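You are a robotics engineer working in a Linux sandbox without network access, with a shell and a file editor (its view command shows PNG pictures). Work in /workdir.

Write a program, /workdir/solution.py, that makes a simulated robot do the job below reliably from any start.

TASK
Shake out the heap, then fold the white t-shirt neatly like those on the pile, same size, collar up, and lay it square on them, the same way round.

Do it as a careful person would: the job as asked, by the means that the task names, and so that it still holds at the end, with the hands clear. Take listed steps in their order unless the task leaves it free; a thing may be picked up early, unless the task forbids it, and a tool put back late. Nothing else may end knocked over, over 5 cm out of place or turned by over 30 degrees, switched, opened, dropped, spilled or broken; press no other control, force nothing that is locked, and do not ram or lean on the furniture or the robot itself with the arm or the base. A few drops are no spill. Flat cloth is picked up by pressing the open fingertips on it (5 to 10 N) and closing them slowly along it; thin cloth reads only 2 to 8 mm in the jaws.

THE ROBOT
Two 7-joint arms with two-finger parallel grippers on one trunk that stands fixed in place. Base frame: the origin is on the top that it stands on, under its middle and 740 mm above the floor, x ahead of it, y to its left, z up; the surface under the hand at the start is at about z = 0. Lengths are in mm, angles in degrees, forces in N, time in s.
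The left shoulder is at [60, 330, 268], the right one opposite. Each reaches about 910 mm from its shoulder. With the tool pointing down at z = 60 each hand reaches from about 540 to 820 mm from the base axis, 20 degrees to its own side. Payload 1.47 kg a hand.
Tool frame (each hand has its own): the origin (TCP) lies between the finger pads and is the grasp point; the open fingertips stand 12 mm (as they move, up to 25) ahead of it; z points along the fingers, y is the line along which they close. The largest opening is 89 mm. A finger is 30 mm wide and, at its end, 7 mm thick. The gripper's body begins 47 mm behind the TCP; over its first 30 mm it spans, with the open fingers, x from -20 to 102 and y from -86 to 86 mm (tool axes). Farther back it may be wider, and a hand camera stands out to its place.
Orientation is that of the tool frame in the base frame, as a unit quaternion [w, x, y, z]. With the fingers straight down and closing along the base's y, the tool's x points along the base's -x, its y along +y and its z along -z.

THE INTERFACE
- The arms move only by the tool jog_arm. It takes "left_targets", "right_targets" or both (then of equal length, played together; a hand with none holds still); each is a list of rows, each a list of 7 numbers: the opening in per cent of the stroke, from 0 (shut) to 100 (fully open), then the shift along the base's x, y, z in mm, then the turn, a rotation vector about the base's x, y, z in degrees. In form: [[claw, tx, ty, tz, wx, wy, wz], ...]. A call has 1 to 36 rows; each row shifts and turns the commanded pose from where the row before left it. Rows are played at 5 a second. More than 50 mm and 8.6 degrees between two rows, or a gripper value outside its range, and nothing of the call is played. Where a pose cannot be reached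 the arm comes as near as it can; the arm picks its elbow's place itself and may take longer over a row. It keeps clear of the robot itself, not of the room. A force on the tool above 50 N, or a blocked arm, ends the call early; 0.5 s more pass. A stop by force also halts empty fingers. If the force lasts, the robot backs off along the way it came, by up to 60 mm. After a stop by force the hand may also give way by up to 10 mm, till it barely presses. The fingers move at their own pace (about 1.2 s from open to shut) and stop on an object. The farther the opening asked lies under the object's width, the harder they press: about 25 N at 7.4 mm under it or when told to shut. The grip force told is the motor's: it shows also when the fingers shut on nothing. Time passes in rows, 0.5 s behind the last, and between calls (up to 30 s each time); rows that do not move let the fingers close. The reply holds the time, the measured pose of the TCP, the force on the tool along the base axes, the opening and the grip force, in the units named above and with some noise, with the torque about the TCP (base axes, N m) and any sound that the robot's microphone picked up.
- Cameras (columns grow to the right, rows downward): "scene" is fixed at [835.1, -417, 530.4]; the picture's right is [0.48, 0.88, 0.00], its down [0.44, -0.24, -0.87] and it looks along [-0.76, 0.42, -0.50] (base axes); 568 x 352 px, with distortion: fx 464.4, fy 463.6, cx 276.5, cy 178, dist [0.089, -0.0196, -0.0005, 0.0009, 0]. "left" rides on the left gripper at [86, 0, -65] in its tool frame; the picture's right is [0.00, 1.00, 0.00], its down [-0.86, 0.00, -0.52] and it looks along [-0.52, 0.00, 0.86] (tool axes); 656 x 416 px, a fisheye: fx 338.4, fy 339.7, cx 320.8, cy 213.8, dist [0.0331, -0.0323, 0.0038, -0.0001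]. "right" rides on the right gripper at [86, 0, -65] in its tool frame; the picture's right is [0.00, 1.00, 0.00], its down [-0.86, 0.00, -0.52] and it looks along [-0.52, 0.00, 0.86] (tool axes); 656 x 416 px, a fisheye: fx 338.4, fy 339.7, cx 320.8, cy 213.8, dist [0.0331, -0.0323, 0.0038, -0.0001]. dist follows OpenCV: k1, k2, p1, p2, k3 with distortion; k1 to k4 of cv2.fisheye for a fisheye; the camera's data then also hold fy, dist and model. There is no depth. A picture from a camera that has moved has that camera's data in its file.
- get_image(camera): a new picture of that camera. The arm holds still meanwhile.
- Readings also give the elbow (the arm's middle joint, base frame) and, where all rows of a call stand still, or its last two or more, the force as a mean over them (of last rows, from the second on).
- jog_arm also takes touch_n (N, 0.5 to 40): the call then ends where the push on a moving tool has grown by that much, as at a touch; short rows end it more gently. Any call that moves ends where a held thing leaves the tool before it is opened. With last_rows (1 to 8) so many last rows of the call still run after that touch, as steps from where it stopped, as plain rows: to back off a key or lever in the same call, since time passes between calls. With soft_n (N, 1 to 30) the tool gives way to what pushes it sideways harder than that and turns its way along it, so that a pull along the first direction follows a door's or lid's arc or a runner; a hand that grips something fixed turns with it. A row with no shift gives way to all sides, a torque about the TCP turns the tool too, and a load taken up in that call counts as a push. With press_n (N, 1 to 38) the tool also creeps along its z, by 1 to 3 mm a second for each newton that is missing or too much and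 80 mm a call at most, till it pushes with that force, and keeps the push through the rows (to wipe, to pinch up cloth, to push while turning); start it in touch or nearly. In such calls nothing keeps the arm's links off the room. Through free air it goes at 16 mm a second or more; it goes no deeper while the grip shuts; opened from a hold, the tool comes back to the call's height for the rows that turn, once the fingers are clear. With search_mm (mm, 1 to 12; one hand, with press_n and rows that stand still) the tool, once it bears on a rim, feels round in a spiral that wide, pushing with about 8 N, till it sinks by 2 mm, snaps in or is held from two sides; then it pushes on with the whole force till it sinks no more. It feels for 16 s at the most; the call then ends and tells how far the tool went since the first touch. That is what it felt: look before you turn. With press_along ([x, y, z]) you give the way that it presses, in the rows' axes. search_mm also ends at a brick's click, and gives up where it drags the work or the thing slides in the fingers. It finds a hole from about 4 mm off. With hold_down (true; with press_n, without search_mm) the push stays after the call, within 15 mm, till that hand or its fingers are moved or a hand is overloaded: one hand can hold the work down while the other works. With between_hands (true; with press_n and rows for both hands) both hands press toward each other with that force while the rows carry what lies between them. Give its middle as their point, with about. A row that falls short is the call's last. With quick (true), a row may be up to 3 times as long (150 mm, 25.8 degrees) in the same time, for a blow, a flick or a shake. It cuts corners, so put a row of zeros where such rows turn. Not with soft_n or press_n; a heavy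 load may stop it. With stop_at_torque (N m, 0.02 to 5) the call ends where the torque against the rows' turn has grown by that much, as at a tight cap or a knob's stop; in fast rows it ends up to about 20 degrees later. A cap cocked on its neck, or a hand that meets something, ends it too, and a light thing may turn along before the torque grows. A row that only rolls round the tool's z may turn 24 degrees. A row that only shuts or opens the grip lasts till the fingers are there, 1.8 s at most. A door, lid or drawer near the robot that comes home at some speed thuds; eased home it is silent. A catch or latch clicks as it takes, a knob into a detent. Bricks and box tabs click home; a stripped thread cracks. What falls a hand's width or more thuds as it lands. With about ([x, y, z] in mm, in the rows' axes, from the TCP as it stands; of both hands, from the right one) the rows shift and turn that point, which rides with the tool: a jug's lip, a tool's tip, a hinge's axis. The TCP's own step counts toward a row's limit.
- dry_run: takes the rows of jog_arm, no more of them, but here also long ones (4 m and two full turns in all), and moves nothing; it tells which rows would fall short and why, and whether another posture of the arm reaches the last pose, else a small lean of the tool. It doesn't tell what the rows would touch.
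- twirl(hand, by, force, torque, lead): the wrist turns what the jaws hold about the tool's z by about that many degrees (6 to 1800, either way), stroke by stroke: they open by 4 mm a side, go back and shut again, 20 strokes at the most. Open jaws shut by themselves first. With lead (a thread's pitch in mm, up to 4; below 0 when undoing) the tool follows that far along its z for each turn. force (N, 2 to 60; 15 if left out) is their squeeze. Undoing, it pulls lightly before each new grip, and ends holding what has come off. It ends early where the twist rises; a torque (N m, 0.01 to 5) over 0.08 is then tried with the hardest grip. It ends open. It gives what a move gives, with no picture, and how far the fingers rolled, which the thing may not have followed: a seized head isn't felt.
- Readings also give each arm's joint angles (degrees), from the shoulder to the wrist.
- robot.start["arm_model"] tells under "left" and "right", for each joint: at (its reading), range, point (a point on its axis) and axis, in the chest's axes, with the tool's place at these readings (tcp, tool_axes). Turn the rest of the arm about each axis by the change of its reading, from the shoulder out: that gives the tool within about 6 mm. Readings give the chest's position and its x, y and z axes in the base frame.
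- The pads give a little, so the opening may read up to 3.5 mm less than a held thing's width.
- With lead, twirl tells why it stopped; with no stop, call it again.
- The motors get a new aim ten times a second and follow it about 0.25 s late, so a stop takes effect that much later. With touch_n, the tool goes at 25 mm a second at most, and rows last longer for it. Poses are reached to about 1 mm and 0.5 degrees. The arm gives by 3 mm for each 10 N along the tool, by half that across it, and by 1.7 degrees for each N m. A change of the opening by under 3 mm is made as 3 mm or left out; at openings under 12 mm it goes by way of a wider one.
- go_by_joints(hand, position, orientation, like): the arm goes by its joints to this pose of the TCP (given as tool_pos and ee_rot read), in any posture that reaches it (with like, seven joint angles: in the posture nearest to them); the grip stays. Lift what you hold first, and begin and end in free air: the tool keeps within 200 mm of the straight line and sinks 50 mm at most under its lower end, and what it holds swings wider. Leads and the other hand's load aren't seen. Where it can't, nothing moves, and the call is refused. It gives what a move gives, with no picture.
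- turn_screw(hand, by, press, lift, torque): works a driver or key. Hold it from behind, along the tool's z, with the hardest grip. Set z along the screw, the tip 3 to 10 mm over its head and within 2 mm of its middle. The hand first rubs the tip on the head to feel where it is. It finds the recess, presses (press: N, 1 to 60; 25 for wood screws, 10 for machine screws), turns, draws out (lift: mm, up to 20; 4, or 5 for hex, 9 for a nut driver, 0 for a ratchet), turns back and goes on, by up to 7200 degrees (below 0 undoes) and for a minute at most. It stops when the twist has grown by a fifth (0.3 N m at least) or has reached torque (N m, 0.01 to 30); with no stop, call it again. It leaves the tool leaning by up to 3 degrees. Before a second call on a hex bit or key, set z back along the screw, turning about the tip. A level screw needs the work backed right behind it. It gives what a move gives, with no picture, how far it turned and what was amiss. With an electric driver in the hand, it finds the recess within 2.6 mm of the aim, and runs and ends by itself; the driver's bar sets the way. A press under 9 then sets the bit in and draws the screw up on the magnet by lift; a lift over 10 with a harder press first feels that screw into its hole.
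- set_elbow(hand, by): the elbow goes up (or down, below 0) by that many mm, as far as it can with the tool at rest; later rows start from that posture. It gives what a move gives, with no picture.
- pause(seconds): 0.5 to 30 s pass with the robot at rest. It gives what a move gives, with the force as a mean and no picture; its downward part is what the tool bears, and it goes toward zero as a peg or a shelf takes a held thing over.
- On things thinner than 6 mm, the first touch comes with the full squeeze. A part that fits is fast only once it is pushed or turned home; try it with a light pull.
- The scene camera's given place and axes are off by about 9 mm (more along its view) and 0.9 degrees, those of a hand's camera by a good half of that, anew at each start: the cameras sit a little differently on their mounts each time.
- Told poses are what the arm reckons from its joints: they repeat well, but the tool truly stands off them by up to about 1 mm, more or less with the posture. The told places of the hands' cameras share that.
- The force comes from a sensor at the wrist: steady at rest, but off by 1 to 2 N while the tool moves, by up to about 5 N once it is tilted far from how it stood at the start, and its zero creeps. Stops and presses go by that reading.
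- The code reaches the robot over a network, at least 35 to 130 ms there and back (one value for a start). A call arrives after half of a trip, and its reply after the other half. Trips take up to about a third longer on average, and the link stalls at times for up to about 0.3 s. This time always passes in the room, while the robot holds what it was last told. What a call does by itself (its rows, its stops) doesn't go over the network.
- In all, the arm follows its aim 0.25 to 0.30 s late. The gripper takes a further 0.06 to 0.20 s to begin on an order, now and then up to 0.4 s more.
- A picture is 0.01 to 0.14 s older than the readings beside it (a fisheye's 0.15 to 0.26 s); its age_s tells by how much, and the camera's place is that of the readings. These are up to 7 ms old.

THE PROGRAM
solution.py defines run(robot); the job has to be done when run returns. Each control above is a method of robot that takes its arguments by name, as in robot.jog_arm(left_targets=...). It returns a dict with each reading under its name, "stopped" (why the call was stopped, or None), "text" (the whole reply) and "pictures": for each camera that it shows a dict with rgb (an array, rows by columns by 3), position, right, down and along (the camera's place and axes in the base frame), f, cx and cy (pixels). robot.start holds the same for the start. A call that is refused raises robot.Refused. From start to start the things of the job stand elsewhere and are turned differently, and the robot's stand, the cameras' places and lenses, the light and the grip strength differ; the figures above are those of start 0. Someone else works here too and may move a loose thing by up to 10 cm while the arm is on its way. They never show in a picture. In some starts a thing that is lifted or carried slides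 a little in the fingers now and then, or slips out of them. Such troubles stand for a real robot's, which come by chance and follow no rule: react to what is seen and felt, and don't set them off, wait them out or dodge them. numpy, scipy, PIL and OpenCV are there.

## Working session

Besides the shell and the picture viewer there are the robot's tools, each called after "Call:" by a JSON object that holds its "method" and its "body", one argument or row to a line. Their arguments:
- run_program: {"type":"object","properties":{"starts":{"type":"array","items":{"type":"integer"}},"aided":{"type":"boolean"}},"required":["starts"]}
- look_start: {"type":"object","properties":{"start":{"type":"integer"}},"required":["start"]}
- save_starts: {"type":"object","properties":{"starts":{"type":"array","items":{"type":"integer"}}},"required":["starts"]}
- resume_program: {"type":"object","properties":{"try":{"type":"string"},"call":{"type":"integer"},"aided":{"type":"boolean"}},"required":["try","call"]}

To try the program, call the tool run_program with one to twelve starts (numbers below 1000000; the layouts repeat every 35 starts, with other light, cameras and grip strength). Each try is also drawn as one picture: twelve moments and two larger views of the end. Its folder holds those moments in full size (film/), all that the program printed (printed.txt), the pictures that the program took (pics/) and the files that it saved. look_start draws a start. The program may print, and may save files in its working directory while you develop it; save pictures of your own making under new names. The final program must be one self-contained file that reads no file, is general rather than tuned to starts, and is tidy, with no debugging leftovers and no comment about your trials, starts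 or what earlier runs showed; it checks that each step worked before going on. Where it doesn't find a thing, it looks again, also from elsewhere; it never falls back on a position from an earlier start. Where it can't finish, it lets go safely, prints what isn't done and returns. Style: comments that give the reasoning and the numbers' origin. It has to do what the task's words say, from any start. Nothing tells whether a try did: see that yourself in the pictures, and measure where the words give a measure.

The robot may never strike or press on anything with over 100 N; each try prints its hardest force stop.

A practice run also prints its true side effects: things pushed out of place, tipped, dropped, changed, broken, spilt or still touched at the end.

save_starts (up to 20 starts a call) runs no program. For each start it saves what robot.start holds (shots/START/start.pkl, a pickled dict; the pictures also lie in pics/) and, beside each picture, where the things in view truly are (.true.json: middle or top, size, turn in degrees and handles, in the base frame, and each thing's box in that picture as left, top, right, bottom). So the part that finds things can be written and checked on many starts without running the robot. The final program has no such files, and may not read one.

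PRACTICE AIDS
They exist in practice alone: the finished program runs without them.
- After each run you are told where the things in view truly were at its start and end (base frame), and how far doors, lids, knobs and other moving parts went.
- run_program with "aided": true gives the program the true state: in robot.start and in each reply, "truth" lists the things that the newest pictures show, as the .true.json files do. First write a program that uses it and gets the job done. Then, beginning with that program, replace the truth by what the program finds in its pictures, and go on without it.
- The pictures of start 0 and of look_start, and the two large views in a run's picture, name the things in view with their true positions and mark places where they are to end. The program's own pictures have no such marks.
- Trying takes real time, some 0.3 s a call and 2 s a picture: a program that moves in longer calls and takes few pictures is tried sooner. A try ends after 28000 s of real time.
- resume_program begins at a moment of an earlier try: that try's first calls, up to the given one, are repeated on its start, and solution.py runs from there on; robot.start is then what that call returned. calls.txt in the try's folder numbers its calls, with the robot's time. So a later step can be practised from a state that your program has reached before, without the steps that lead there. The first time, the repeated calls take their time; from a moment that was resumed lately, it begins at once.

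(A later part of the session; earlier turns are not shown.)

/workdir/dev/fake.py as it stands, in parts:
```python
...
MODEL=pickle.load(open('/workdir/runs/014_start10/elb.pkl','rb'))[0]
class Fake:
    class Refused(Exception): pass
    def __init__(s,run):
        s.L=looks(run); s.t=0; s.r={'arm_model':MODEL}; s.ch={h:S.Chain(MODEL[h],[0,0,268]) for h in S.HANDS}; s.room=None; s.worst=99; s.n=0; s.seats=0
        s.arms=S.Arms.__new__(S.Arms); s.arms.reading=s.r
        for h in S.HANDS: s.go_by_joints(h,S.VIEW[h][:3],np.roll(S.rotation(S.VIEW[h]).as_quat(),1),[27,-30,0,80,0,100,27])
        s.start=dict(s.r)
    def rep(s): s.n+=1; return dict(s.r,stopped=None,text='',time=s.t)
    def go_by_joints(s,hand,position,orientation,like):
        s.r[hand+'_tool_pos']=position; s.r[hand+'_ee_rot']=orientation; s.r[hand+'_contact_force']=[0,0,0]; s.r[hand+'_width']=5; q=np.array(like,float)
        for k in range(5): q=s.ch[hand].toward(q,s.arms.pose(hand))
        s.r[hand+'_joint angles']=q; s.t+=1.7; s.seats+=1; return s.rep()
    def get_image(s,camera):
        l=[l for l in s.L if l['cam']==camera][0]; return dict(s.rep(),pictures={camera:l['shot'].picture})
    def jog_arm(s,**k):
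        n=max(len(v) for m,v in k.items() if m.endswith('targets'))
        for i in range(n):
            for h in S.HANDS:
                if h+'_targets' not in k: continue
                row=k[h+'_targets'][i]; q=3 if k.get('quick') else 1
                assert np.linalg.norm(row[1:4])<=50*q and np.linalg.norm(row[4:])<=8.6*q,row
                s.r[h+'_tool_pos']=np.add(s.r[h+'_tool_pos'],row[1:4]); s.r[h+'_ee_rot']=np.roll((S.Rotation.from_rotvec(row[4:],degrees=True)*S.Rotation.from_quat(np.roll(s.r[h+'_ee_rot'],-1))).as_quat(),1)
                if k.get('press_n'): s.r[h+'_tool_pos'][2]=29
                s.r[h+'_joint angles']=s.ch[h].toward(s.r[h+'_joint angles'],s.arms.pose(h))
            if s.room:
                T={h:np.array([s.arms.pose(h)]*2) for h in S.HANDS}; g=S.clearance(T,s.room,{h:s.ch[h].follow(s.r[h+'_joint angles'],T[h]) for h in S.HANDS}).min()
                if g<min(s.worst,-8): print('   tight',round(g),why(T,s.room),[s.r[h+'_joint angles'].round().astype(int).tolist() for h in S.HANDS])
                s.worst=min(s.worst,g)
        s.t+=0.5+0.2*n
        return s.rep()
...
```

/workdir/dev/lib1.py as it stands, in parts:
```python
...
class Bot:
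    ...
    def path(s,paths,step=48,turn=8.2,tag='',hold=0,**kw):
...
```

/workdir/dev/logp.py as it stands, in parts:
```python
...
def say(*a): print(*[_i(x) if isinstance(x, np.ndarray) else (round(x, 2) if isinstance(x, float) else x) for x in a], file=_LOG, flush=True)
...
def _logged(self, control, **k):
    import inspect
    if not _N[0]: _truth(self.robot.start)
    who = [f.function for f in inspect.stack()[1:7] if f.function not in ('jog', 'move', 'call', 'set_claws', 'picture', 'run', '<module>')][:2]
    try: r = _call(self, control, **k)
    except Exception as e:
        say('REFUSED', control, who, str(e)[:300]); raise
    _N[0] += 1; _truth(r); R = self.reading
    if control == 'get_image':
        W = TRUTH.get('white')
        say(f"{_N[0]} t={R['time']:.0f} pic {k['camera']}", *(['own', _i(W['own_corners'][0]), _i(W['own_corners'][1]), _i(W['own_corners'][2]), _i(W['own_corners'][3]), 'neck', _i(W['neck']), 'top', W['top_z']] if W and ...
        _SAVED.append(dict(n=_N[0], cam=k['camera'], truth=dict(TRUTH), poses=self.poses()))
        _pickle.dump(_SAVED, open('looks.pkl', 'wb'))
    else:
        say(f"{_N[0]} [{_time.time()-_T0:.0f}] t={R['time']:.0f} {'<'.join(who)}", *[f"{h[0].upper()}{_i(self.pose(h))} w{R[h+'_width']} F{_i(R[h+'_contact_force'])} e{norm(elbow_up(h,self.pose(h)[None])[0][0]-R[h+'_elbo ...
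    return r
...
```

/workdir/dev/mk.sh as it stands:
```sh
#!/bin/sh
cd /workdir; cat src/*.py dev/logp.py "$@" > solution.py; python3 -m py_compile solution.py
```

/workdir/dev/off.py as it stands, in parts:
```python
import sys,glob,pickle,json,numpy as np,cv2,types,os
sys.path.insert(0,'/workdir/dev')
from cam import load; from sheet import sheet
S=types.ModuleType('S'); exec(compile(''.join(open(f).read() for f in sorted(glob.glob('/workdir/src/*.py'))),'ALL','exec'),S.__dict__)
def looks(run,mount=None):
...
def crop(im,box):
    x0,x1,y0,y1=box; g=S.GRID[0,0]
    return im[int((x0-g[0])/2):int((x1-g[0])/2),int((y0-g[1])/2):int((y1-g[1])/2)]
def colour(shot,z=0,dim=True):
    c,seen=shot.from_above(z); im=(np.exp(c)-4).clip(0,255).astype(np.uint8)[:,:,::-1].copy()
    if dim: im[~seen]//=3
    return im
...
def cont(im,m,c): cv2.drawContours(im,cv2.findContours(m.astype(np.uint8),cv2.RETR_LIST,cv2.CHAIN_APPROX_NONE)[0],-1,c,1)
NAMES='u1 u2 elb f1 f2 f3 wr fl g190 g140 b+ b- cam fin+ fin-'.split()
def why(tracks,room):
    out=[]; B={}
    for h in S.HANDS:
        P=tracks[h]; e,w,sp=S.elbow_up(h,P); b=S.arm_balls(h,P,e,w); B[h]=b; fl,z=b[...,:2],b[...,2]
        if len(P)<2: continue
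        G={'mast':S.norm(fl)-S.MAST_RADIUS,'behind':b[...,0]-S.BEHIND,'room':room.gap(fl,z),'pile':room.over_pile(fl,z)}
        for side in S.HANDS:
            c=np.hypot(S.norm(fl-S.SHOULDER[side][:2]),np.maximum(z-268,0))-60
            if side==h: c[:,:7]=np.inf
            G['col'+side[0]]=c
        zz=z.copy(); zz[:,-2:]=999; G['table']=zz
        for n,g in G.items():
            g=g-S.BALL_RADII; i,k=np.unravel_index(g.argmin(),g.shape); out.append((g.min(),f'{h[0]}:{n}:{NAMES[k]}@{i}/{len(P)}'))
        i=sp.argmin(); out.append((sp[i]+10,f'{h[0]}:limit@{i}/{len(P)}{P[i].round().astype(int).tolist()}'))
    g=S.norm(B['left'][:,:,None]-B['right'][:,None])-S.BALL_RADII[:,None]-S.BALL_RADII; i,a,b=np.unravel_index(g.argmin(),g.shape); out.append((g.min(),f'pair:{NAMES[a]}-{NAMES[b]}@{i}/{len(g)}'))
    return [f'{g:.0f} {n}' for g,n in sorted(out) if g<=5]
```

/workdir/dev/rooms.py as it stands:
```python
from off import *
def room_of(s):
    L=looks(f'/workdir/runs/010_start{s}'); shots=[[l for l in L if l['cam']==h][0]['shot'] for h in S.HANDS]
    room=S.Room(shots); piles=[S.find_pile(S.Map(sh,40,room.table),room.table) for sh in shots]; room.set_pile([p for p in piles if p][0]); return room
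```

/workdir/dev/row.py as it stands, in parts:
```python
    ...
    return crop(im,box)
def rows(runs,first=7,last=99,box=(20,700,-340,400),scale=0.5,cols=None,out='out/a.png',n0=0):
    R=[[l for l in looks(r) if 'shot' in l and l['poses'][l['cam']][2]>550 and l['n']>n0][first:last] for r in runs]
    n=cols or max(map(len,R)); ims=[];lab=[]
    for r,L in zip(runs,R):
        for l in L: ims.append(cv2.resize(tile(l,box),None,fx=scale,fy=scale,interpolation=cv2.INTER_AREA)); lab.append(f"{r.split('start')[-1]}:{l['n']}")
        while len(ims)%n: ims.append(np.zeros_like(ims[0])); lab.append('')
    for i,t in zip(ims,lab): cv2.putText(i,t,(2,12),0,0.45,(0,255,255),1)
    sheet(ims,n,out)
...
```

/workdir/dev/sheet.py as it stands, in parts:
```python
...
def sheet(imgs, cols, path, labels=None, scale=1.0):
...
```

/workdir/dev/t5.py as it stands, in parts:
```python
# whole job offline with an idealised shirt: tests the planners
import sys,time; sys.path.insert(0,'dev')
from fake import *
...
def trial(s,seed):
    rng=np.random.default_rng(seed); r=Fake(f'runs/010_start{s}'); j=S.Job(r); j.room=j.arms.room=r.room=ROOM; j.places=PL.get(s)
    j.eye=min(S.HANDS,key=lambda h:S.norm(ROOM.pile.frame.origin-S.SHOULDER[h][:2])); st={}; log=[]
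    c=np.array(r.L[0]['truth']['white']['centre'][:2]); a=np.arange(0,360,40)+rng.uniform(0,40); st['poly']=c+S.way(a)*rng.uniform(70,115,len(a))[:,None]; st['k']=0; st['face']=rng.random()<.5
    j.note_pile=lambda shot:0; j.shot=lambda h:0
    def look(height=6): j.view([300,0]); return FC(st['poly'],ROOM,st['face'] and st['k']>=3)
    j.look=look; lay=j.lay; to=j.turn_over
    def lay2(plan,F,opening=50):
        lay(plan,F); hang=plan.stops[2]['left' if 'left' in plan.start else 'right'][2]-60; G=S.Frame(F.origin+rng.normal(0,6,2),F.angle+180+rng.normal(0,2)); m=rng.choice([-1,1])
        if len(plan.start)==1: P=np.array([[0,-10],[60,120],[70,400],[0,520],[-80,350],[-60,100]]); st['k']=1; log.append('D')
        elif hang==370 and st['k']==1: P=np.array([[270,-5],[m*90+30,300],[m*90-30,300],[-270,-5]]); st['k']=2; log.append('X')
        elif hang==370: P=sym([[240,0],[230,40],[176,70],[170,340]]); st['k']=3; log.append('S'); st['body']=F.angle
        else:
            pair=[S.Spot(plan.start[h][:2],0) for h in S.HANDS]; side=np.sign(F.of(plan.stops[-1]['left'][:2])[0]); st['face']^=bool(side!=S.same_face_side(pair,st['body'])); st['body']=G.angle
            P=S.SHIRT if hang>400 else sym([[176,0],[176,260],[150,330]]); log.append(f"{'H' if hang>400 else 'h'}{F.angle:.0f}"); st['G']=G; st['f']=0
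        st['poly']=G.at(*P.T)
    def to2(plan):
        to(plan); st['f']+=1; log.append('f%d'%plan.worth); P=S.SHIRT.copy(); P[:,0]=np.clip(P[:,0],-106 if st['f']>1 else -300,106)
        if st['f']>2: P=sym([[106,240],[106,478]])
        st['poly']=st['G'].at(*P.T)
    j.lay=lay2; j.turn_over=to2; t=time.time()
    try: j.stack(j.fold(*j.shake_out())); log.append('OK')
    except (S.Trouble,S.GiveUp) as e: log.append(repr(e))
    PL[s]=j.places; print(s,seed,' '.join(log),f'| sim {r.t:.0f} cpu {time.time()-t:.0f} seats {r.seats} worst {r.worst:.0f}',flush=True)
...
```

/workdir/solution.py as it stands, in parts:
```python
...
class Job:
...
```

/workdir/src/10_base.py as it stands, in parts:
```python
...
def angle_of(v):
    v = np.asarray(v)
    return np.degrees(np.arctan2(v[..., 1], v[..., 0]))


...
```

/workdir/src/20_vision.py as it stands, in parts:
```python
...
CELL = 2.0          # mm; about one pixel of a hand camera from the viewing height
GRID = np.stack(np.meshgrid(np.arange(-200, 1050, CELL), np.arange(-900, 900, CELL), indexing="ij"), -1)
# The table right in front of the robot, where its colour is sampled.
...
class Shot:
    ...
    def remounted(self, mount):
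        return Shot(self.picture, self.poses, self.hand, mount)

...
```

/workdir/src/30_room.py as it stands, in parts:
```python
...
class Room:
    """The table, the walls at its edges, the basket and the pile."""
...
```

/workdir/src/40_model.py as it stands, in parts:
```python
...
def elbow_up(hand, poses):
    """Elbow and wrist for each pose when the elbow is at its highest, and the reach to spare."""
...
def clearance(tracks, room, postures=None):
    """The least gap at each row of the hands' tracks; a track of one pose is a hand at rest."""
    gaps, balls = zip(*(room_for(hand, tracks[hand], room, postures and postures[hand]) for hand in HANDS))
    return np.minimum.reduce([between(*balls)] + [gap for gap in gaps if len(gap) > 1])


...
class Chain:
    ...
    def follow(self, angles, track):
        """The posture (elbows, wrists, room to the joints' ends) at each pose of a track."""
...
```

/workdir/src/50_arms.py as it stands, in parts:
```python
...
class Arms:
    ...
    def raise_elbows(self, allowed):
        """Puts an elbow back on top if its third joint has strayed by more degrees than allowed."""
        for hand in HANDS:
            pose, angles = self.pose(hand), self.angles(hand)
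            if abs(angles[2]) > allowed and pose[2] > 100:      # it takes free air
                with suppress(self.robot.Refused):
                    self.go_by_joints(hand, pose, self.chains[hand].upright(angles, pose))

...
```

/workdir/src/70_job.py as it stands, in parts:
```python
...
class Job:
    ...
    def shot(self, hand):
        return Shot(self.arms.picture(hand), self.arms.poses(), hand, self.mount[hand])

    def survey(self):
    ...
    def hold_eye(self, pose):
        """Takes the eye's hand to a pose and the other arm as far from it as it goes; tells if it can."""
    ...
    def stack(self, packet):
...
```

```bash
cd /workdir && export OMP_NUM_THREADS=1 OPENBLAS_NUM_THREADS=1; python3 - <<'E'
p='dev/off.py'; s=open(p).read()
s=s.replace("def why(tracks,room):","def why(tracks,room,post=None):").replace("e,w,sp=S.elbow_up(h,P);","e,w,sp=post[h] if post else S.elbow_up(h,P);")
open(p,'w').write(s)
p='dev/fake.py'; s=open(p).read()
s=s.replace("g=S.clearance(T,s.room,{h:s.ch[h].follow(s.r[h+'_joint angles'],T[h]) for h in S.HANDS}).min()","po={h:s.ch[h].follow(s.r[h+'_joint angles'],T[h]) for h in S.HANDS}; g=S.clearance(T,s.room,po).min()")
s=s.replace("print('   tight',round(g),why(T,s.room),","print('   tight',who(),f'{i}/{n}',round(g),'plan',round(S.clearance(T,s.room).min()),why(T,s.room,po)[:1],[T[h][0].round().astype(int).tolist() for h in S.HANDS],")
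s=s.replace("class Fake:","import inspect\ndef who(): return '<'.join([f.function for f in inspect.stack()[2:12] if f.function not in ('jog','move','call','jog_arm','lay2','to2','trial','<module>')][:3])\nclass Fake:")
open(p,'w').write(s)
p='dev/t5.py'; s=open(p).read()
s=s.replace("log.append(repr(e))","log.append(repr(e)+'@'+'<'.join([f.name for f in traceback.extract_tb(e.__traceback__)][::-1][:5]))").replace("import sys,time;","import sys,time,traceback;")
open(p,'w').write(s)
E
(timeout 560 python3 dev/t5.py 33 22 5  > out/t5a.txt 2>&1 &  timeout 560 python3 dev/t5.py 6:1 30 10 > out/t5b.txt 2>&1; wait); cut -c1-290 out/t5a.txt out/t5b.txt | sed 's/, /,/g'
```

```text
   tight let_go<turn_over<fold_side 0/1 -13 plan 28 ['-13 l:behind:elb@0/2'] [[288,241,96,122,6,15],[448,-75,98,302,7,4]] [[11,-34,25,170,-3,45,-24],[28,6,6,136,-2,30,-87]]
   tight travel<pinch<stack 0/2 -22 plan 32 ['-22 r:mast:f2@0/2'] [[380,330,520,180,5,0],[300,0,630,180,29,5]] [[13,-23,-8,91,-4,107,4],[-70,-51,31,58,64,125,12]]
   tight travel<pinch<stack 1/2 -36 plan 42 ['-36 r:mast:f1@0/2'] [[380,330,520,180,5,0],[305,2,597,182,27,5]] [[13,-23,-8,91,-4,107,4],[-69,-57,31,68,63,124,7]]
33 0 D X S H120 f22 f14 f14 Trouble('an arm would touch something')@move<travel<pinch<stack<trial | sim 206 cpu 13 seats 24 worst -36
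   tight carry<lay<spread 1/2 -14 plan 8 ['-14 r:behind:elb@0/2'] [[242,267,387,173,-26,14],[198,-228,387,171,-21,-13]] [[18,-28,4,116,-2,121,13],[20,-36,9,121,4,120,36]]
   tight travel<hold_eye<view 1/2 -17 plan 28 ['-17 r:behind:elb@0/2'] [[475,94,156,231,6,-5],[293,-208,163,231,5,-16]] [[29,2,0,130,2,41,79],[18,-36,21,158,-5,61,-13]]
33 1 D X S H240 f21 f19 f12 OK | sim 265 cpu 7 seats 36 worst -17
   tight travel<hold_eye<view 1/2 -11 plan 38 ['-11 l:behind:elb@0/2'] [[150,506,156,177,-5,-10],[142,-30,163,177,2,0]] [[-48,-45,-14,164,-9,72,-57],[60,-28,16,154,7,53,72]]
   tight travel<hold_eye<view 1/2 -15 plan 41 ['-15 l:behind:elb@0/2'] [[146,505,150,299,-5,-10],[139,-30,155,197,1,0]] [[-47,-45,-16,164,-11,71,66],[60,-28,16,155,8,51,52]]
22 0 D X S H80 S H80 f22 f-10 f2 OK | sim 286 cpu 23 seats 35 worst -15
   tight travel<hold_eye<view 1/2 -11 plan 38 ['-11 l:behind:elb@0/2'] [[150,506,156,177,-5,-10],[142,-30,163,177,2,0]] [[-48,-45,-14,164,-9,72,-57],[60,-28,16,154,7,53,72]]
   tight travel<hold_eye<view 0/2 -13 plan 46 ['-13 l:behind:elb@1/2'] [[132,506,130,206,-6,-11],[132,-34,130,162,0,0]] [[-48,-44,-20,167,-14,69,-28],[77,-24,-1,158,0,46,94]]
   tight travel<hold_eye<view 1/2 -22 plan 38 ['-22 l:behind:elb@0/2'] [[150,506,156,204,-5,-10],[142,-30,163,164,2,0]] [[-45,-46,-17,163,-11,73,-27],[76,-27,-1,154,-3,52,94]]
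22 1 D X S H80 S H80 f17 f-5 f-9 OK | sim 282 cpu 18 seats 32 worst -22
   tight travel<hold_eye<view 0/2 -24 plan 28 ['-24 r:behind:elb@1/2'] [[132,58,130,179,0,0],[132,-482,130,177,-6,10]] [[62,-31,15,162,10,49,66],[-49,-51,-15,170,-12,72,-50]]
   tight carry<lay<lay_by_hem 1/2 -24 plan 33 ['-24 l:behind:elb@0/2'] [[134,205,506,190,-7,8],[450,260,506,190,22,35]] [[30,-41,10,100,6,131,50],[53,21,4,62,-1,55,47]]
5 0 D X S H280 Trouble('an arm would touch something')@move<carry<lay<lay2<lay_by_hem | sim 175 cpu 16 seats 25 worst -24
   tight travel<hold_eye<view 0/2 -24 plan 28 ['-24 r:behind:elb@1/2'] [[132,58,130,178,0,0],[132,-482,130,177,-6,10]] [[62,-31,15,162,10,49,66],[-49,-51,-15,170,-12,72,-50]]
5 1 D X S Trouble('an arm would touch something')@move<travel<pinch<lay<lay2 | sim 126 cpu 4 seats 26 worst -24
   tight shake<lay<spread 0/8 -15 plan -12 ['-15 l:behind:elb@0/2'] [[327,380,430,218,0,0],[674,-34,430,306,47,26]] [[-3,-36,-4,115,-3,101,31],[24,7,2,102,7,17,-107]]
   tight shake<lay<spread 4/8 -15 plan -12 ['-15 l:behind:elb@0/2'] [[327,380,430,218,0,0],[674,-34,430,306,47,26]] [[-3,-36,-5,115,-3,101,31],[23,7,3,102,7,17,-106]]
   tight shake<lay<spread 0/8 -17 plan -12 ['-17 l:behind:elb@0/2'] [[327,380,430,237,0,0],[674,-34,430,302,52,29]] [[6,-36,-10,115,-6,101,55],[53,7,-27,106,28,9,-119]]
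   tight shake<lay<spread 4/8 -17 plan -12 ['-17 l:behind:elb@0/2'] [[327,380,430,237,0,0],[674,-34,430,302,52,29]] [[7,-36,-10,115,-6,101,55],[55,8,-29,106,30,9,-120]]
   tight carry<lay<lay_by_hem 1/2 -19 plan 4 ['-19 l:behind:elb@0/2'] [[289,196,398,150,-4,1],[567,36,398,330,17,13]] [[9,-36,13,119,8,101,-10],[36,13,0,80,1,66,-115]]
6 1 D X S S H240 Trouble('an arm would touch something')@move<travel<pinch<lay<lay2 | sim 191 cpu 17 seats 30 worst -19
   tight shake<lay<spread 0/8 -16 plan -8 ['-16 l:behind:elb@0/2'] [[327,396,430,218,0,0],[674,-18,430,308,36,21]] [[6,-36,-12,114,-7,101,33],[46,14,-23,86,12,39,-109]]
   tight shake<lay<spread 4/8 -16 plan -8 ['-16 l:behind:elb@0/2'] [[327,396,430,218,0,0],[674,-18,430,308,36,21]] [[7,-36,-12,114,-7,101,33],[48,14,-25,86,13,39,-110]]
   tight carry<lay<spread 1/2 -25 plan 8 ['-25 l:behind:elb@0/2'] [[149,247,145,218,-26,19],[496,-167,145,308,3,1]] [[23,-39,16,163,9,87,68],[21,3,-1,129,0,44,-108]]
   tight carry<lay<spread 0/2 -26 plan 3 ['-26 l:behind:elb@0/2'] [[117,271,380,186,-26,28],[508,185,380,277,14,24]] [[34,-43,8,129,-1,132,44],[42,21,7,75,3,57,-50]]
   tight carry<lay<spread 1/2 -38 plan 7 ['-38 l:behind:elb@1/2'] [[110,268,387,191,-22,28],[506,216,387,281,17,28]] [[33,-46,10,128,0,133,49],[43,22,8,75,3,50,-53]]
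30 0 D X S H190 f-12 f20 f-11 Trouble('an arm would touch something')@move<travel<pinch<stack<trial | sim 249 cpu 18 seats 35 worst -38
   tight shake<lay<spread 0/8 -16 plan -8 ['-16 l:behind:elb@0/2'] [[327,396,430,218,0,0],[674,-18,430,308,36,21]] [[6,-36,-11,114,-7,101,33],[66,18,-48,86,25,42,-116]]
   tight shake<lay<spread 4/8 -16 plan -8 ['-16 l:behind:elb@0/2'] [[327,396,430,218,0,0],[674,-18,430,308,36,21]] [[7,-36,-12,114,-7,101,33],[69,19,-51,85,27,42,-117]]
   tight carry<lay<spread 1/2 -25 plan 8 ['-25 l:behind:elb@0/2'] [[149,247,145,218,-26,19],[496,-167,145,308,3,1]] [[23,-39,16,163,9,87,68],[21,3,-1,129,0,44,-108]]
30 1 D X S H190 f6 f7 Trouble('the arms cannot make a fold where the shirt lies')@turn_over<to2<fold<trial | sim 193 cpu 11 seats 19 worst -25
   tight travel<hold_eye<view 0/2 -8 plan 25 ['-8 l:behind:elb@1/2'] [[164,490,130,306,-7,-9],[164,-50,130,198,0,0]] [[-45,-43,-11,167,-9,67,77],[59,-26,11,159,7,47,46]]
   tight travel<hold_eye<view 1/2 -12 plan 20 ['-12 l:behind:elb@0/2'] [[176,488,150,299,-8,-10],[170,-46,155,197,1,0]] [[-42,-42,-11,163,-7,71,73],[58,-29,12,156,6,51,48]]
   tight carry<lay<lay_by_hem 1/2 -21 plan 12 ['-21 l:behind:elb@1/2'] [[166,253,506,190,-20,9],[482,308,506,190,29,45]] [[-24,-41,24,96,6,141,6],[45,28,17,61,-11,38,52]]
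   tight carry<lay<lay_by_hem 1/2 -26 plan 6 ['-26 l:behind:elb@0/2'] [[168,231,495,137,-8,12],[383,173,495,317,9,30]] [[23,-39,11,102,0,131,-12],[47,5,7,79,11,66,-85]]
10 0 D X S H280 H290 f16 f22 f17 OK | sim 301 cpu 20 seats 43 worst -26
   tight carry<lay<lay_by_hem 1/2 -20 plan 12 ['-20 l:behind:elb@1/2'] [[166,253,506,190,-20,9],[482,308,506,190,29,45]] [[-25,-41,24,96,6,141,4],[43,28,21,61,-15,38,53]]
10 1 D X S H280 H110 f16 f6 f11 OK | sim 273 cpu 7 seats 36 worst -20
```

```bash
cd /workdir && export OMP_NUM_THREADS=1 OPENBLAS_NUM_THREADS=1; python3 - <<'E'
import sys; sys.path.insert(0,'/workdir/dev')
from rooms import *
ims=[]
for s in (0,1,2,4,5,6,10,22,27,28,30,33):
    R=room_of(s); print(s,[(round(float(S.angle_of(o))),round(float(d))) for o,d in R.walls])
    L=looks(f'/workdir/runs/010_start{s}'); l=[l for l in L if l['cam']=='right'][0]
    im=colour(l['shot'],0); cont(im,R.table,(0,0,255)); im=crop(im,(-200,800,-900,700)); im=cv2.resize(im,None,fx=.5,fy=.5,interpolation=cv2.INTER_AREA); cv2.putText(im,str(s),(2,14),0,.5,(0,255,255),1); ims.append(im)
sheet(ims,4,'out/a.png')
ims=[cv2.resize(cv2.imread(f'shots/{s}/pics/000_scene.png'),(500,310)) for s in (22,5,10,6,30,33)]
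sheet(ims,3,'out/b.png')
E
```

```text
0 [(-179, 125), (-142, 320)]
1 []
2 []
4 []
5 []
6 [(-45, 532), (37, 870)]
10 []
22 []
27 [(-45, 542), (33, 877)]
28 [(-44, 541), (31, 882)]
30 [(-46, 537)]
33 [(178, 133)]
```

View /workdir/out/a.png

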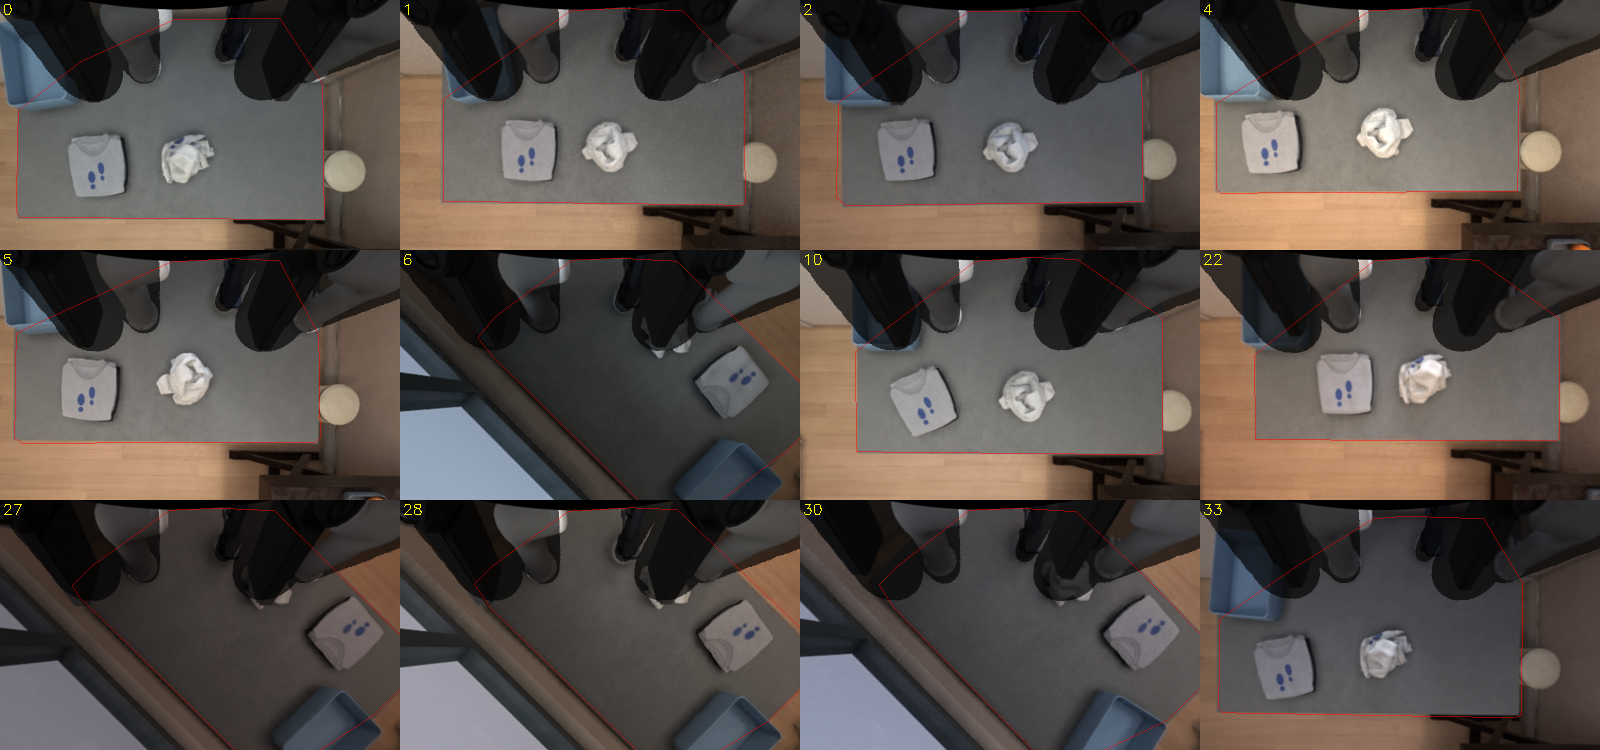

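View /workdir/out/b.png

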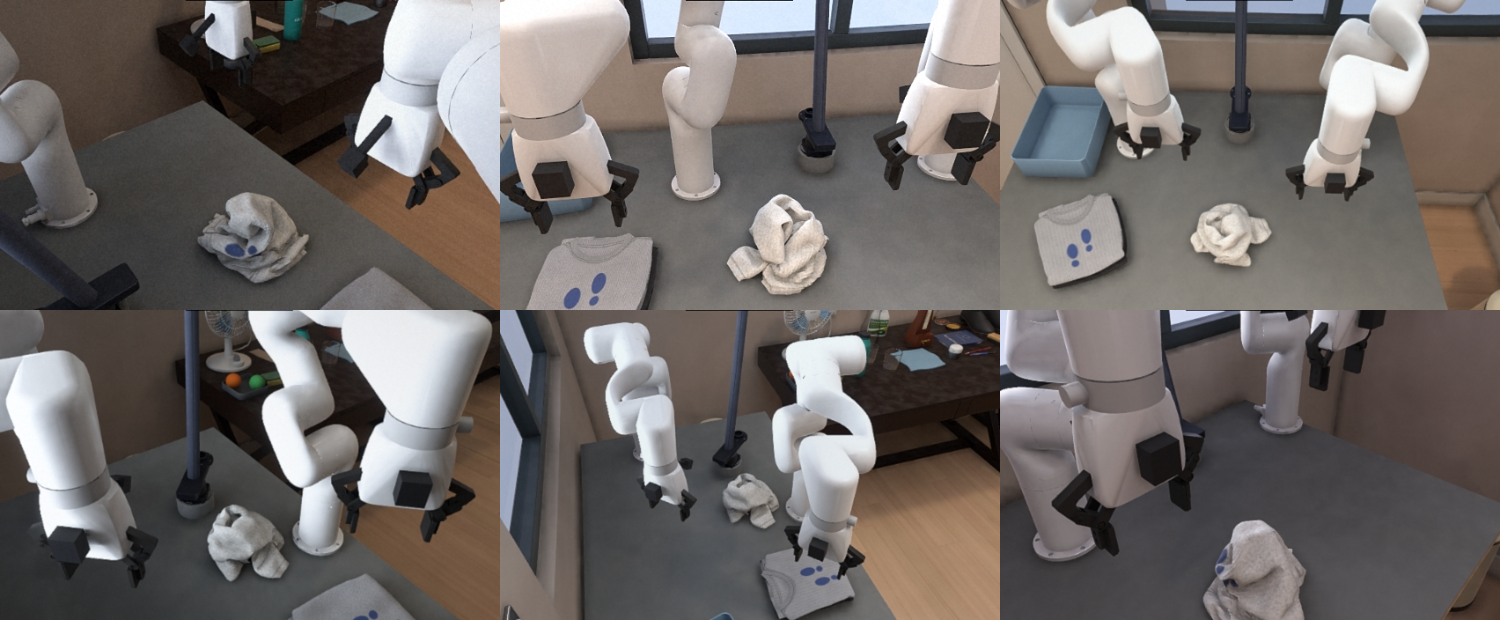

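```bash
cd /workdir && export OMP_NUM_THREADS=1 OPENBLAS_NUM_THREADS=1; cat > dev/e16.py <<'E'
def run(robot):
    j=Job(robot)
    j.survey()
    ok=j.hold_eye([330,0,500,180,-8,0]); say('back',ok); j.arms.raise_elbows(20); j.shot(j.eye)
E
dev/mk.sh dev/e16.py
```

```text
(no output)
```

Call:
{"method": "run_program", "body": {
  "starts": [0,1,2,4,5,6,10,22,27,28,30,33],
  "aided": true
}}

```text
start 0: the program ran to its end; ended at 34 s after 16 calls; force stops 0; side effects: none; picture: runs/015_start0/film.png
truly, at the start (base frame, mm): white t-shirt middle [418.0, -172.0, 37.0], its own corners (two of the hem, then the upper outer ends) [[498.0, -176.0, 1.0], [418.0, -195.0, 1.0], [400.0, -71.0, 1.0], [476.0, -243.0, 3.0]], the middle of its top edge [334.0, -112.0, 2.0], 16% lying open; folded grey t-shirt middle [448.0, -506.0, 31.0], turned 97.0 degrees; folded black t-shirt middle [446.0, -502.0, 10.0], turned 94.0 degrees
truly, at the end (base frame, mm): white t-shirt middle [418.0, -172.0, 37.0], its own corners (two of the hem, then the upper outer ends) [[498.0, -176.0, 1.0], [418.0, -195.0, 1.0], [400.0, -71.0, 1.0], [476.0, -243.0, 3.0]], the middle of its top edge [334.0, -112.0, 2.0], 16% lying open

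start 1: the program ran to its end; ended at 36 s after 17 calls; force stops 0; side effects: none; picture: runs/015_start1/film.png
truly, at the start (base frame, mm): white t-shirt middle [386.0, -70.0, 36.0], its own corners (two of the hem, then the upper outer ends) [[399.0, -139.0, 2.0], [369.0, -94.0, 2.0], [384.0, 38.0, 1.0], [463.0, -97.0, 11.0]], the middle of its top edge [393.0, -32.0, 40.0], 16% lying open; folded grey t-shirt middle [398.0, -379.0, 31.0], turned 90.0 degrees; folded black t-shirt middle [401.0, -370.0, 10.0], turned 87.0 degrees
truly, at the end (base frame, mm): white t-shirt middle [386.0, -70.0, 36.0], its own corners (two of the hem, then the upper outer ends) [[399.0, -139.0, 2.0], [369.0, -94.0, 2.0], [384.0, 38.0, 1.0], [463.0, -97.0, 11.0]], the middle of its top edge [393.0, -32.0, 40.0], 16% lying open

start 2: the program ran to its end; ended at 35 s after 16 calls; force stops 0; side effects: none; picture: runs/015_start2/film.png
truly, at the start (base frame, mm): white t-shirt middle [386.0, -70.0, 36.0], its own corners (two of the hem, then the upper outer ends) [[399.0, -139.0, 2.0], [369.0, -94.0, 2.0], [384.0, 38.0, 1.0], [463.0, -97.0, 11.0]], the middle of its top edge [393.0, -32.0, 40.0], 16% lying open; folded grey t-shirt middle [388.0, -466.0, 31.0], turned 97.0 degrees; folded black t-shirt middle [386.0, -462.0, 10.0], turned 94.0 degrees
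truly, at the end (base frame, mm): white t-shirt middle [386.0, -70.0, 36.0], its own corners (two of the hem, then the upper outer ends) [[399.0, -139.0, 2.0], [369.0, -94.0, 2.0], [384.0, 38.0, 1.0], [463.0, -97.0, 11.0]], the middle of its top edge [393.0, -32.0, 40.0], 16% lying open

start 4: the program ran to its end; ended at 34 s after 16 calls; force stops 0; side effects: none; picture: runs/015_start4/film.png
truly, at the start (base frame, mm): white t-shirt middle [336.0, -170.0, 36.0], its own corners (two of the hem, then the upper outer ends) [[349.0, -239.0, 2.0], [319.0, -194.0, 2.0], [334.0, -62.0, 1.0], [413.0, -197.0, 11.0]], the middle of its top edge [343.0, -132.0, 40.0], 16% lying open; folded grey t-shirt middle [367.0, -596.0, 31.0], turned 96.0 degrees; folded black t-shirt middle [364.0, -592.0, 10.0], turned 93.0 degrees
truly, at the end (base frame, mm): white t-shirt middle [336.0, -170.0, 36.0], its own corners (two of the hem, then the upper outer ends) [[349.0, -239.0, 2.0], [319.0, -194.0, 2.0], [334.0, -62.0, 1.0], [413.0, -197.0, 11.0]], the middle of its top edge [343.0, -132.0, 40.0], 16% lying open

start 5: the program ran to its end; ended at 35 s after 17 calls; force stops 0; side effects: none; picture: runs/015_start5/film.png
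truly, at the start (base frame, mm): white t-shirt middle [314.0, -150.0, 37.0], its own corners (two of the hem, then the upper outer ends) [[301.0, -81.0, 2.0], [331.0, -126.0, 2.0], [316.0, -258.0, 1.0], [237.0, -123.0, 11.0]], the middle of its top edge [307.0, -189.0, 40.0], 16% lying open; folded grey t-shirt middle [360.0, -525.0, 31.0], turned 87.0 degrees; folded black t-shirt middle [363.0, -514.0, 10.0], turned 85.0 degrees
truly, at the end (base frame, mm): white t-shirt middle [314.0, -150.0, 37.0], its own corners (two of the hem, then the upper outer ends) [[301.0, -81.0, 2.0], [331.0, -126.0, 2.0], [316.0, -258.0, 1.0], [237.0, -123.0, 11.0]], the middle of its top edge [307.0, -189.0, 40.0], 16% lying open

start 6: the program ran to its end; ended at 35 s after 17 calls; force stops 0; side effects: none; picture: runs/015_start6/film.png
truly, at the start (base frame, mm): white t-shirt middle [131.0, 151.0, 36.0], its own corners (two of the hem, then the upper outer ends) [[92.0, 93.0, 2.0], [103.0, 146.0, 2.0], [206.0, 229.0, 1.0], [167.0, 78.0, 11.0]], the middle of its top edge [164.0, 173.0, 40.0], 16% lying open; folded grey t-shirt middle [330.0, 410.0, 31.0], turned -139.0 degrees; folded black t-shirt middle [319.0, 404.0, 10.0], turned -142.0 degrees
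truly, at the end (base frame, mm): white t-shirt middle [131.0, 151.0, 36.0], its own corners (two of the hem, then the upper outer ends) [[92.0, 93.0, 2.0], [103.0, 146.0, 2.0], [206.0, 229.0, 1.0], [167.0, 78.0, 11.0]], the middle of its top edge [164.0, 173.0, 40.0], 16% lying open

start 10: the program ran to its end; ended at 36 s after 17 calls; force stops 0; side effects: none; picture: runs/015_start10/film.png
truly, at the start (base frame, mm): white t-shirt middle [386.0, -20.0, 36.0], its own corners (two of the hem, then the upper outer ends) [[399.0, -89.0, 2.0], [369.0, -44.0, 2.0], [384.0, 88.0, 1.0], [463.0, -47.0, 11.0]], the middle of its top edge [393.0, 18.0, 40.0], 16% lying open; folded grey t-shirt middle [403.0, -413.0, 31.0], turned 116.0 degrees; folded black t-shirt middle [400.0, -406.0, 10.0], turned 113.0 degrees
truly, at the end (base frame, mm): white t-shirt middle [386.0, -20.0, 36.0], its own corners (two of the hem, then the upper outer ends) [[399.0, -89.0, 2.0], [369.0, -44.0, 2.0], [384.0, 88.0, 1.0], [463.0, -47.0, 11.0]], the middle of its top edge [393.0, 18.0, 40.0], 16% lying open

start 22: the program ran to its end; ended at 36 s after 17 calls; force stops 0; side effects: none; picture: runs/015_start22/film.png
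truly, at the start (base frame, mm): white t-shirt middle [318.0, -22.0, 37.0], its own corners (two of the hem, then the upper outer ends) [[398.0, -26.0, 1.0], [318.0, -45.0, 1.0], [300.0, 79.0, 1.0], [376.0, -93.0, 3.0]], the middle of its top edge [234.0, 38.0, 2.0], 16% lying open; folded grey t-shirt middle [341.0, -323.0, 31.0], turned 93.0 degrees; folded black t-shirt middle [341.0, -317.0, 10.0], turned 91.0 degrees
truly, at the end (base frame, mm): white t-shirt middle [318.0, -22.0, 37.0], its own corners (two of the hem, then the upper outer ends) [[398.0, -26.0, 1.0], [318.0, -45.0, 1.0], [300.0, 79.0, 1.0], [376.0, -93.0, 3.0]], the middle of its top edge [234.0, 38.0, 2.0], 16% lying open

start 27: the program ran to its end; ended at 38 s after 19 calls; force stops 0; side effects: none; picture: runs/015_start27/film.png
truly, at the start (base frame, mm): white t-shirt middle [131.0, 151.0, 36.0], its own corners (two of the hem, then the upper outer ends) [[92.0, 93.0, 2.0], [103.0, 146.0, 2.0], [206.0, 229.0, 1.0], [167.0, 78.0, 11.0]], the middle of its top edge [164.0, 173.0, 40.0], 16% lying open; folded grey t-shirt middle [329.0, 457.0, 31.0], turned -137.0 degrees; folded black t-shirt middle [320.0, 452.0, 10.0], turned -140.0 degrees
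truly, at the end (base frame, mm): white t-shirt middle [131.0, 151.0, 36.0], its own corners (two of the hem, then the upper outer ends) [[92.0, 93.0, 2.0], [103.0, 146.0, 2.0], [206.0, 229.0, 1.0], [167.0, 78.0, 11.0]], the middle of its top edge [164.0, 173.0, 40.0], 16% lying open

start 28: the program ran to its end; ended at 38 s after 19 calls; force stops 0; side effects: none; picture: runs/015_start28/film.png
truly, at the start (base frame, mm): white t-shirt middle [131.0, 151.0, 36.0], its own corners (two of the hem, then the upper outer ends) [[92.0, 93.0, 2.0], [103.0, 146.0, 2.0], [206.0, 229.0, 1.0], [167.0, 78.0, 11.0]], the middle of its top edge [164.0, 173.0, 40.0], 16% lying open; folded grey t-shirt middle [343.0, 423.0, 31.0], turned -142.0 degrees; folded black t-shirt middle [331.0, 415.0, 10.0], turned -145.0 degrees
truly, at the end (base frame, mm): white t-shirt middle [131.0, 151.0, 36.0], its own corners (two of the hem, then the upper outer ends) [[92.0, 93.0, 2.0], [103.0, 146.0, 2.0], [206.0, 229.0, 1.0], [167.0, 78.0, 11.0]], the middle of its top edge [164.0, 173.0, 40.0], 16% lying open

start 30: the program ran to its end; ended at 36 s after 17 calls; force stops 0; side effects: none; picture: runs/015_start30/film.png
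truly, at the start (base frame, mm): white t-shirt middle [131.0, 151.0, 36.0], its own corners (two of the hem, then the upper outer ends) [[92.0, 93.0, 2.0], [103.0, 146.0, 2.0], [206.0, 229.0, 1.0], [167.0, 78.0, 11.0]], the middle of its top edge [164.0, 173.0, 40.0], 16% lying open; folded grey t-shirt middle [333.0, 437.0, 31.0], turned -135.0 degrees; folded black t-shirt middle [325.0, 432.0, 10.0], turned -138.0 degrees; washing basket middle [730.0, 316.0, 45.0], turned 149.0 degrees
truly, at the end (base frame, mm): white t-shirt middle [131.0, 151.0, 36.0], its own corners (two of the hem, then the upper outer ends) [[92.0, 93.0, 2.0], [103.0, 146.0, 2.0], [206.0, 229.0, 1.0], [167.0, 78.0, 11.0]], the middle of its top edge [164.0, 173.0, 40.0], 16% lying open

start 33: the program ran to its end; ended at 36 s after 17 calls; force stops 0; side effects: none; picture: runs/015_start33/film.png
truly, at the start (base frame, mm): white t-shirt middle [418.0, -172.0, 37.0], its own corners (two of the hem, then the upper outer ends) [[498.0, -176.0, 1.0], [418.0, -195.0, 1.0], [400.0, -71.0, 1.0], [476.0, -243.0, 3.0]], the middle of its top edge [334.0, -112.0, 2.0], 16% lying open; folded grey t-shirt middle [477.0, -551.0, 31.0], turned 103.0 degrees; folded black t-shirt middle [475.0, -550.0, 10.0], turned 100.0 degrees
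truly, at the end (base frame, mm): white t-shirt middle [418.0, -172.0, 37.0], its own corners (two of the hem, then the upper outer ends) [[498.0, -176.0, 1.0], [418.0, -195.0, 1.0], [400.0, -71.0, 1.0], [476.0, -243.0, 3.0]], the middle of its top edge [334.0, -112.0, 2.0], 16% lying open
```

```bash
cd /workdir && export OMP_NUM_THREADS=1 OPENBLAS_NUM_THREADS=1; grep -h "calib" runs/015_start*/log.txt | grep -v "^[0-9]"; grep -h "^back" runs/015_start*/log.txt | sort | uniq -c; sed -i 's/np.arange(-200, 1050, CELL)/np.arange(-320, 1000, CELL)/' src/20_vision.py; python3 - <<'E'
import sys; sys.path.insert(0,'/workdir/dev')
from off import *
ims=[]
for s in (0,1,2,4,5,6,10,22,27,28,30,33):
    L=looks(f'/workdir/runs/015_start{s}'); eye=L[-1]['cam']; first=[l for l in L if l['cam']==eye][0]['shot'].remounted(L[-1]['mount'])
    R=S.Room([L[-2]['shot'],L[-1]['shot'],first]); print(s,[(round(float(S.angle_of(o))),round(float(d))) for o,d in R.walls])
    im=colour(L[-1]['shot'],0); cont(im,R.table,(0,0,255)); im=crop(im,(-320,800,-900,700)); im=cv2.resize(im,None,fx=.5,fy=.5,interpolation=cv2.INTER_AREA); cv2.putText(im,str(s),(2,14),0,.5,(0,255,255),1); ims.append(im)
sheet(ims,4,'out/a.png')
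E
```

```text
calib 4 4 [4.9, 4.4, 3.9, 0.5, -0.4, 0.0, -3.3] 1.04
calib 5 4 [-6.3, 0.1, -5.1, 0.3, -0.3, 0.4, -4.5] 1.67
calib 4 4 [4.5, 0.5, 1.8, -0.1, -0.7, -0.1, -5.4] 1.38
calib 4 4 [0.2, 0.3, -5.4, 0.3, -0.1, -0.5, -4.7] 1.09
calib 4 4 [1.8, -5.9, -2.7, 0.1, -0.3, -0.1, -5.1] 1.18
calib 4 4 [-2.3, 0.3, 1.4, 0.1, 0.2, -0.1, -2.5] 0.46
calib 4 4 [-0.5, -0.2, 8.4, -0.3, -0.5, -0.4, -1.2] 1.69
calib 5 4 [-2.7, -3.4, -17.3, -0.3, -0.0, 0.3, -6.1] 3.46
calib 5 4 [1.3, -6.0, -4.0, -0.3, -0.0, 0.6, -6.5] 1.21
calib 4 4 [-0.3, 3.9, 0.0, 0.0, 0.1, 0.0, -1.7] 0.78
calib 4 4 [-0.9, 0.6, 0.9, 0.0, 0.3, 0.5, -6.2] 0.95
calib 4 4 [0.4, 0.6, 4.3, -0.1, -0.3, -0.3, -5.4] 0.85
     12 back True
0 [(-180, 132), (-158, 246), (-131, 468)]
1 [(180, 181), (-135, 386)]
2 [(-180, 179), (-133, 381)]
4 [(-179, 240), (-142, 376), (-138, 405)]
5 [(-180, 226), (-141, 415)]
6 [(-45, 533), (25, 847)]
10 [(90, 524), (126, 401), (180, 179), (-130, 391)]
22 [(180, 229), (-124, 445)]
27 [(-45, 537), (24, 849)]
28 [(-45, 536), (23, 849)]
30 [(-45, 536), (21, 851)]
33 [(180, 127), (-148, 283), (-135, 376)]
```

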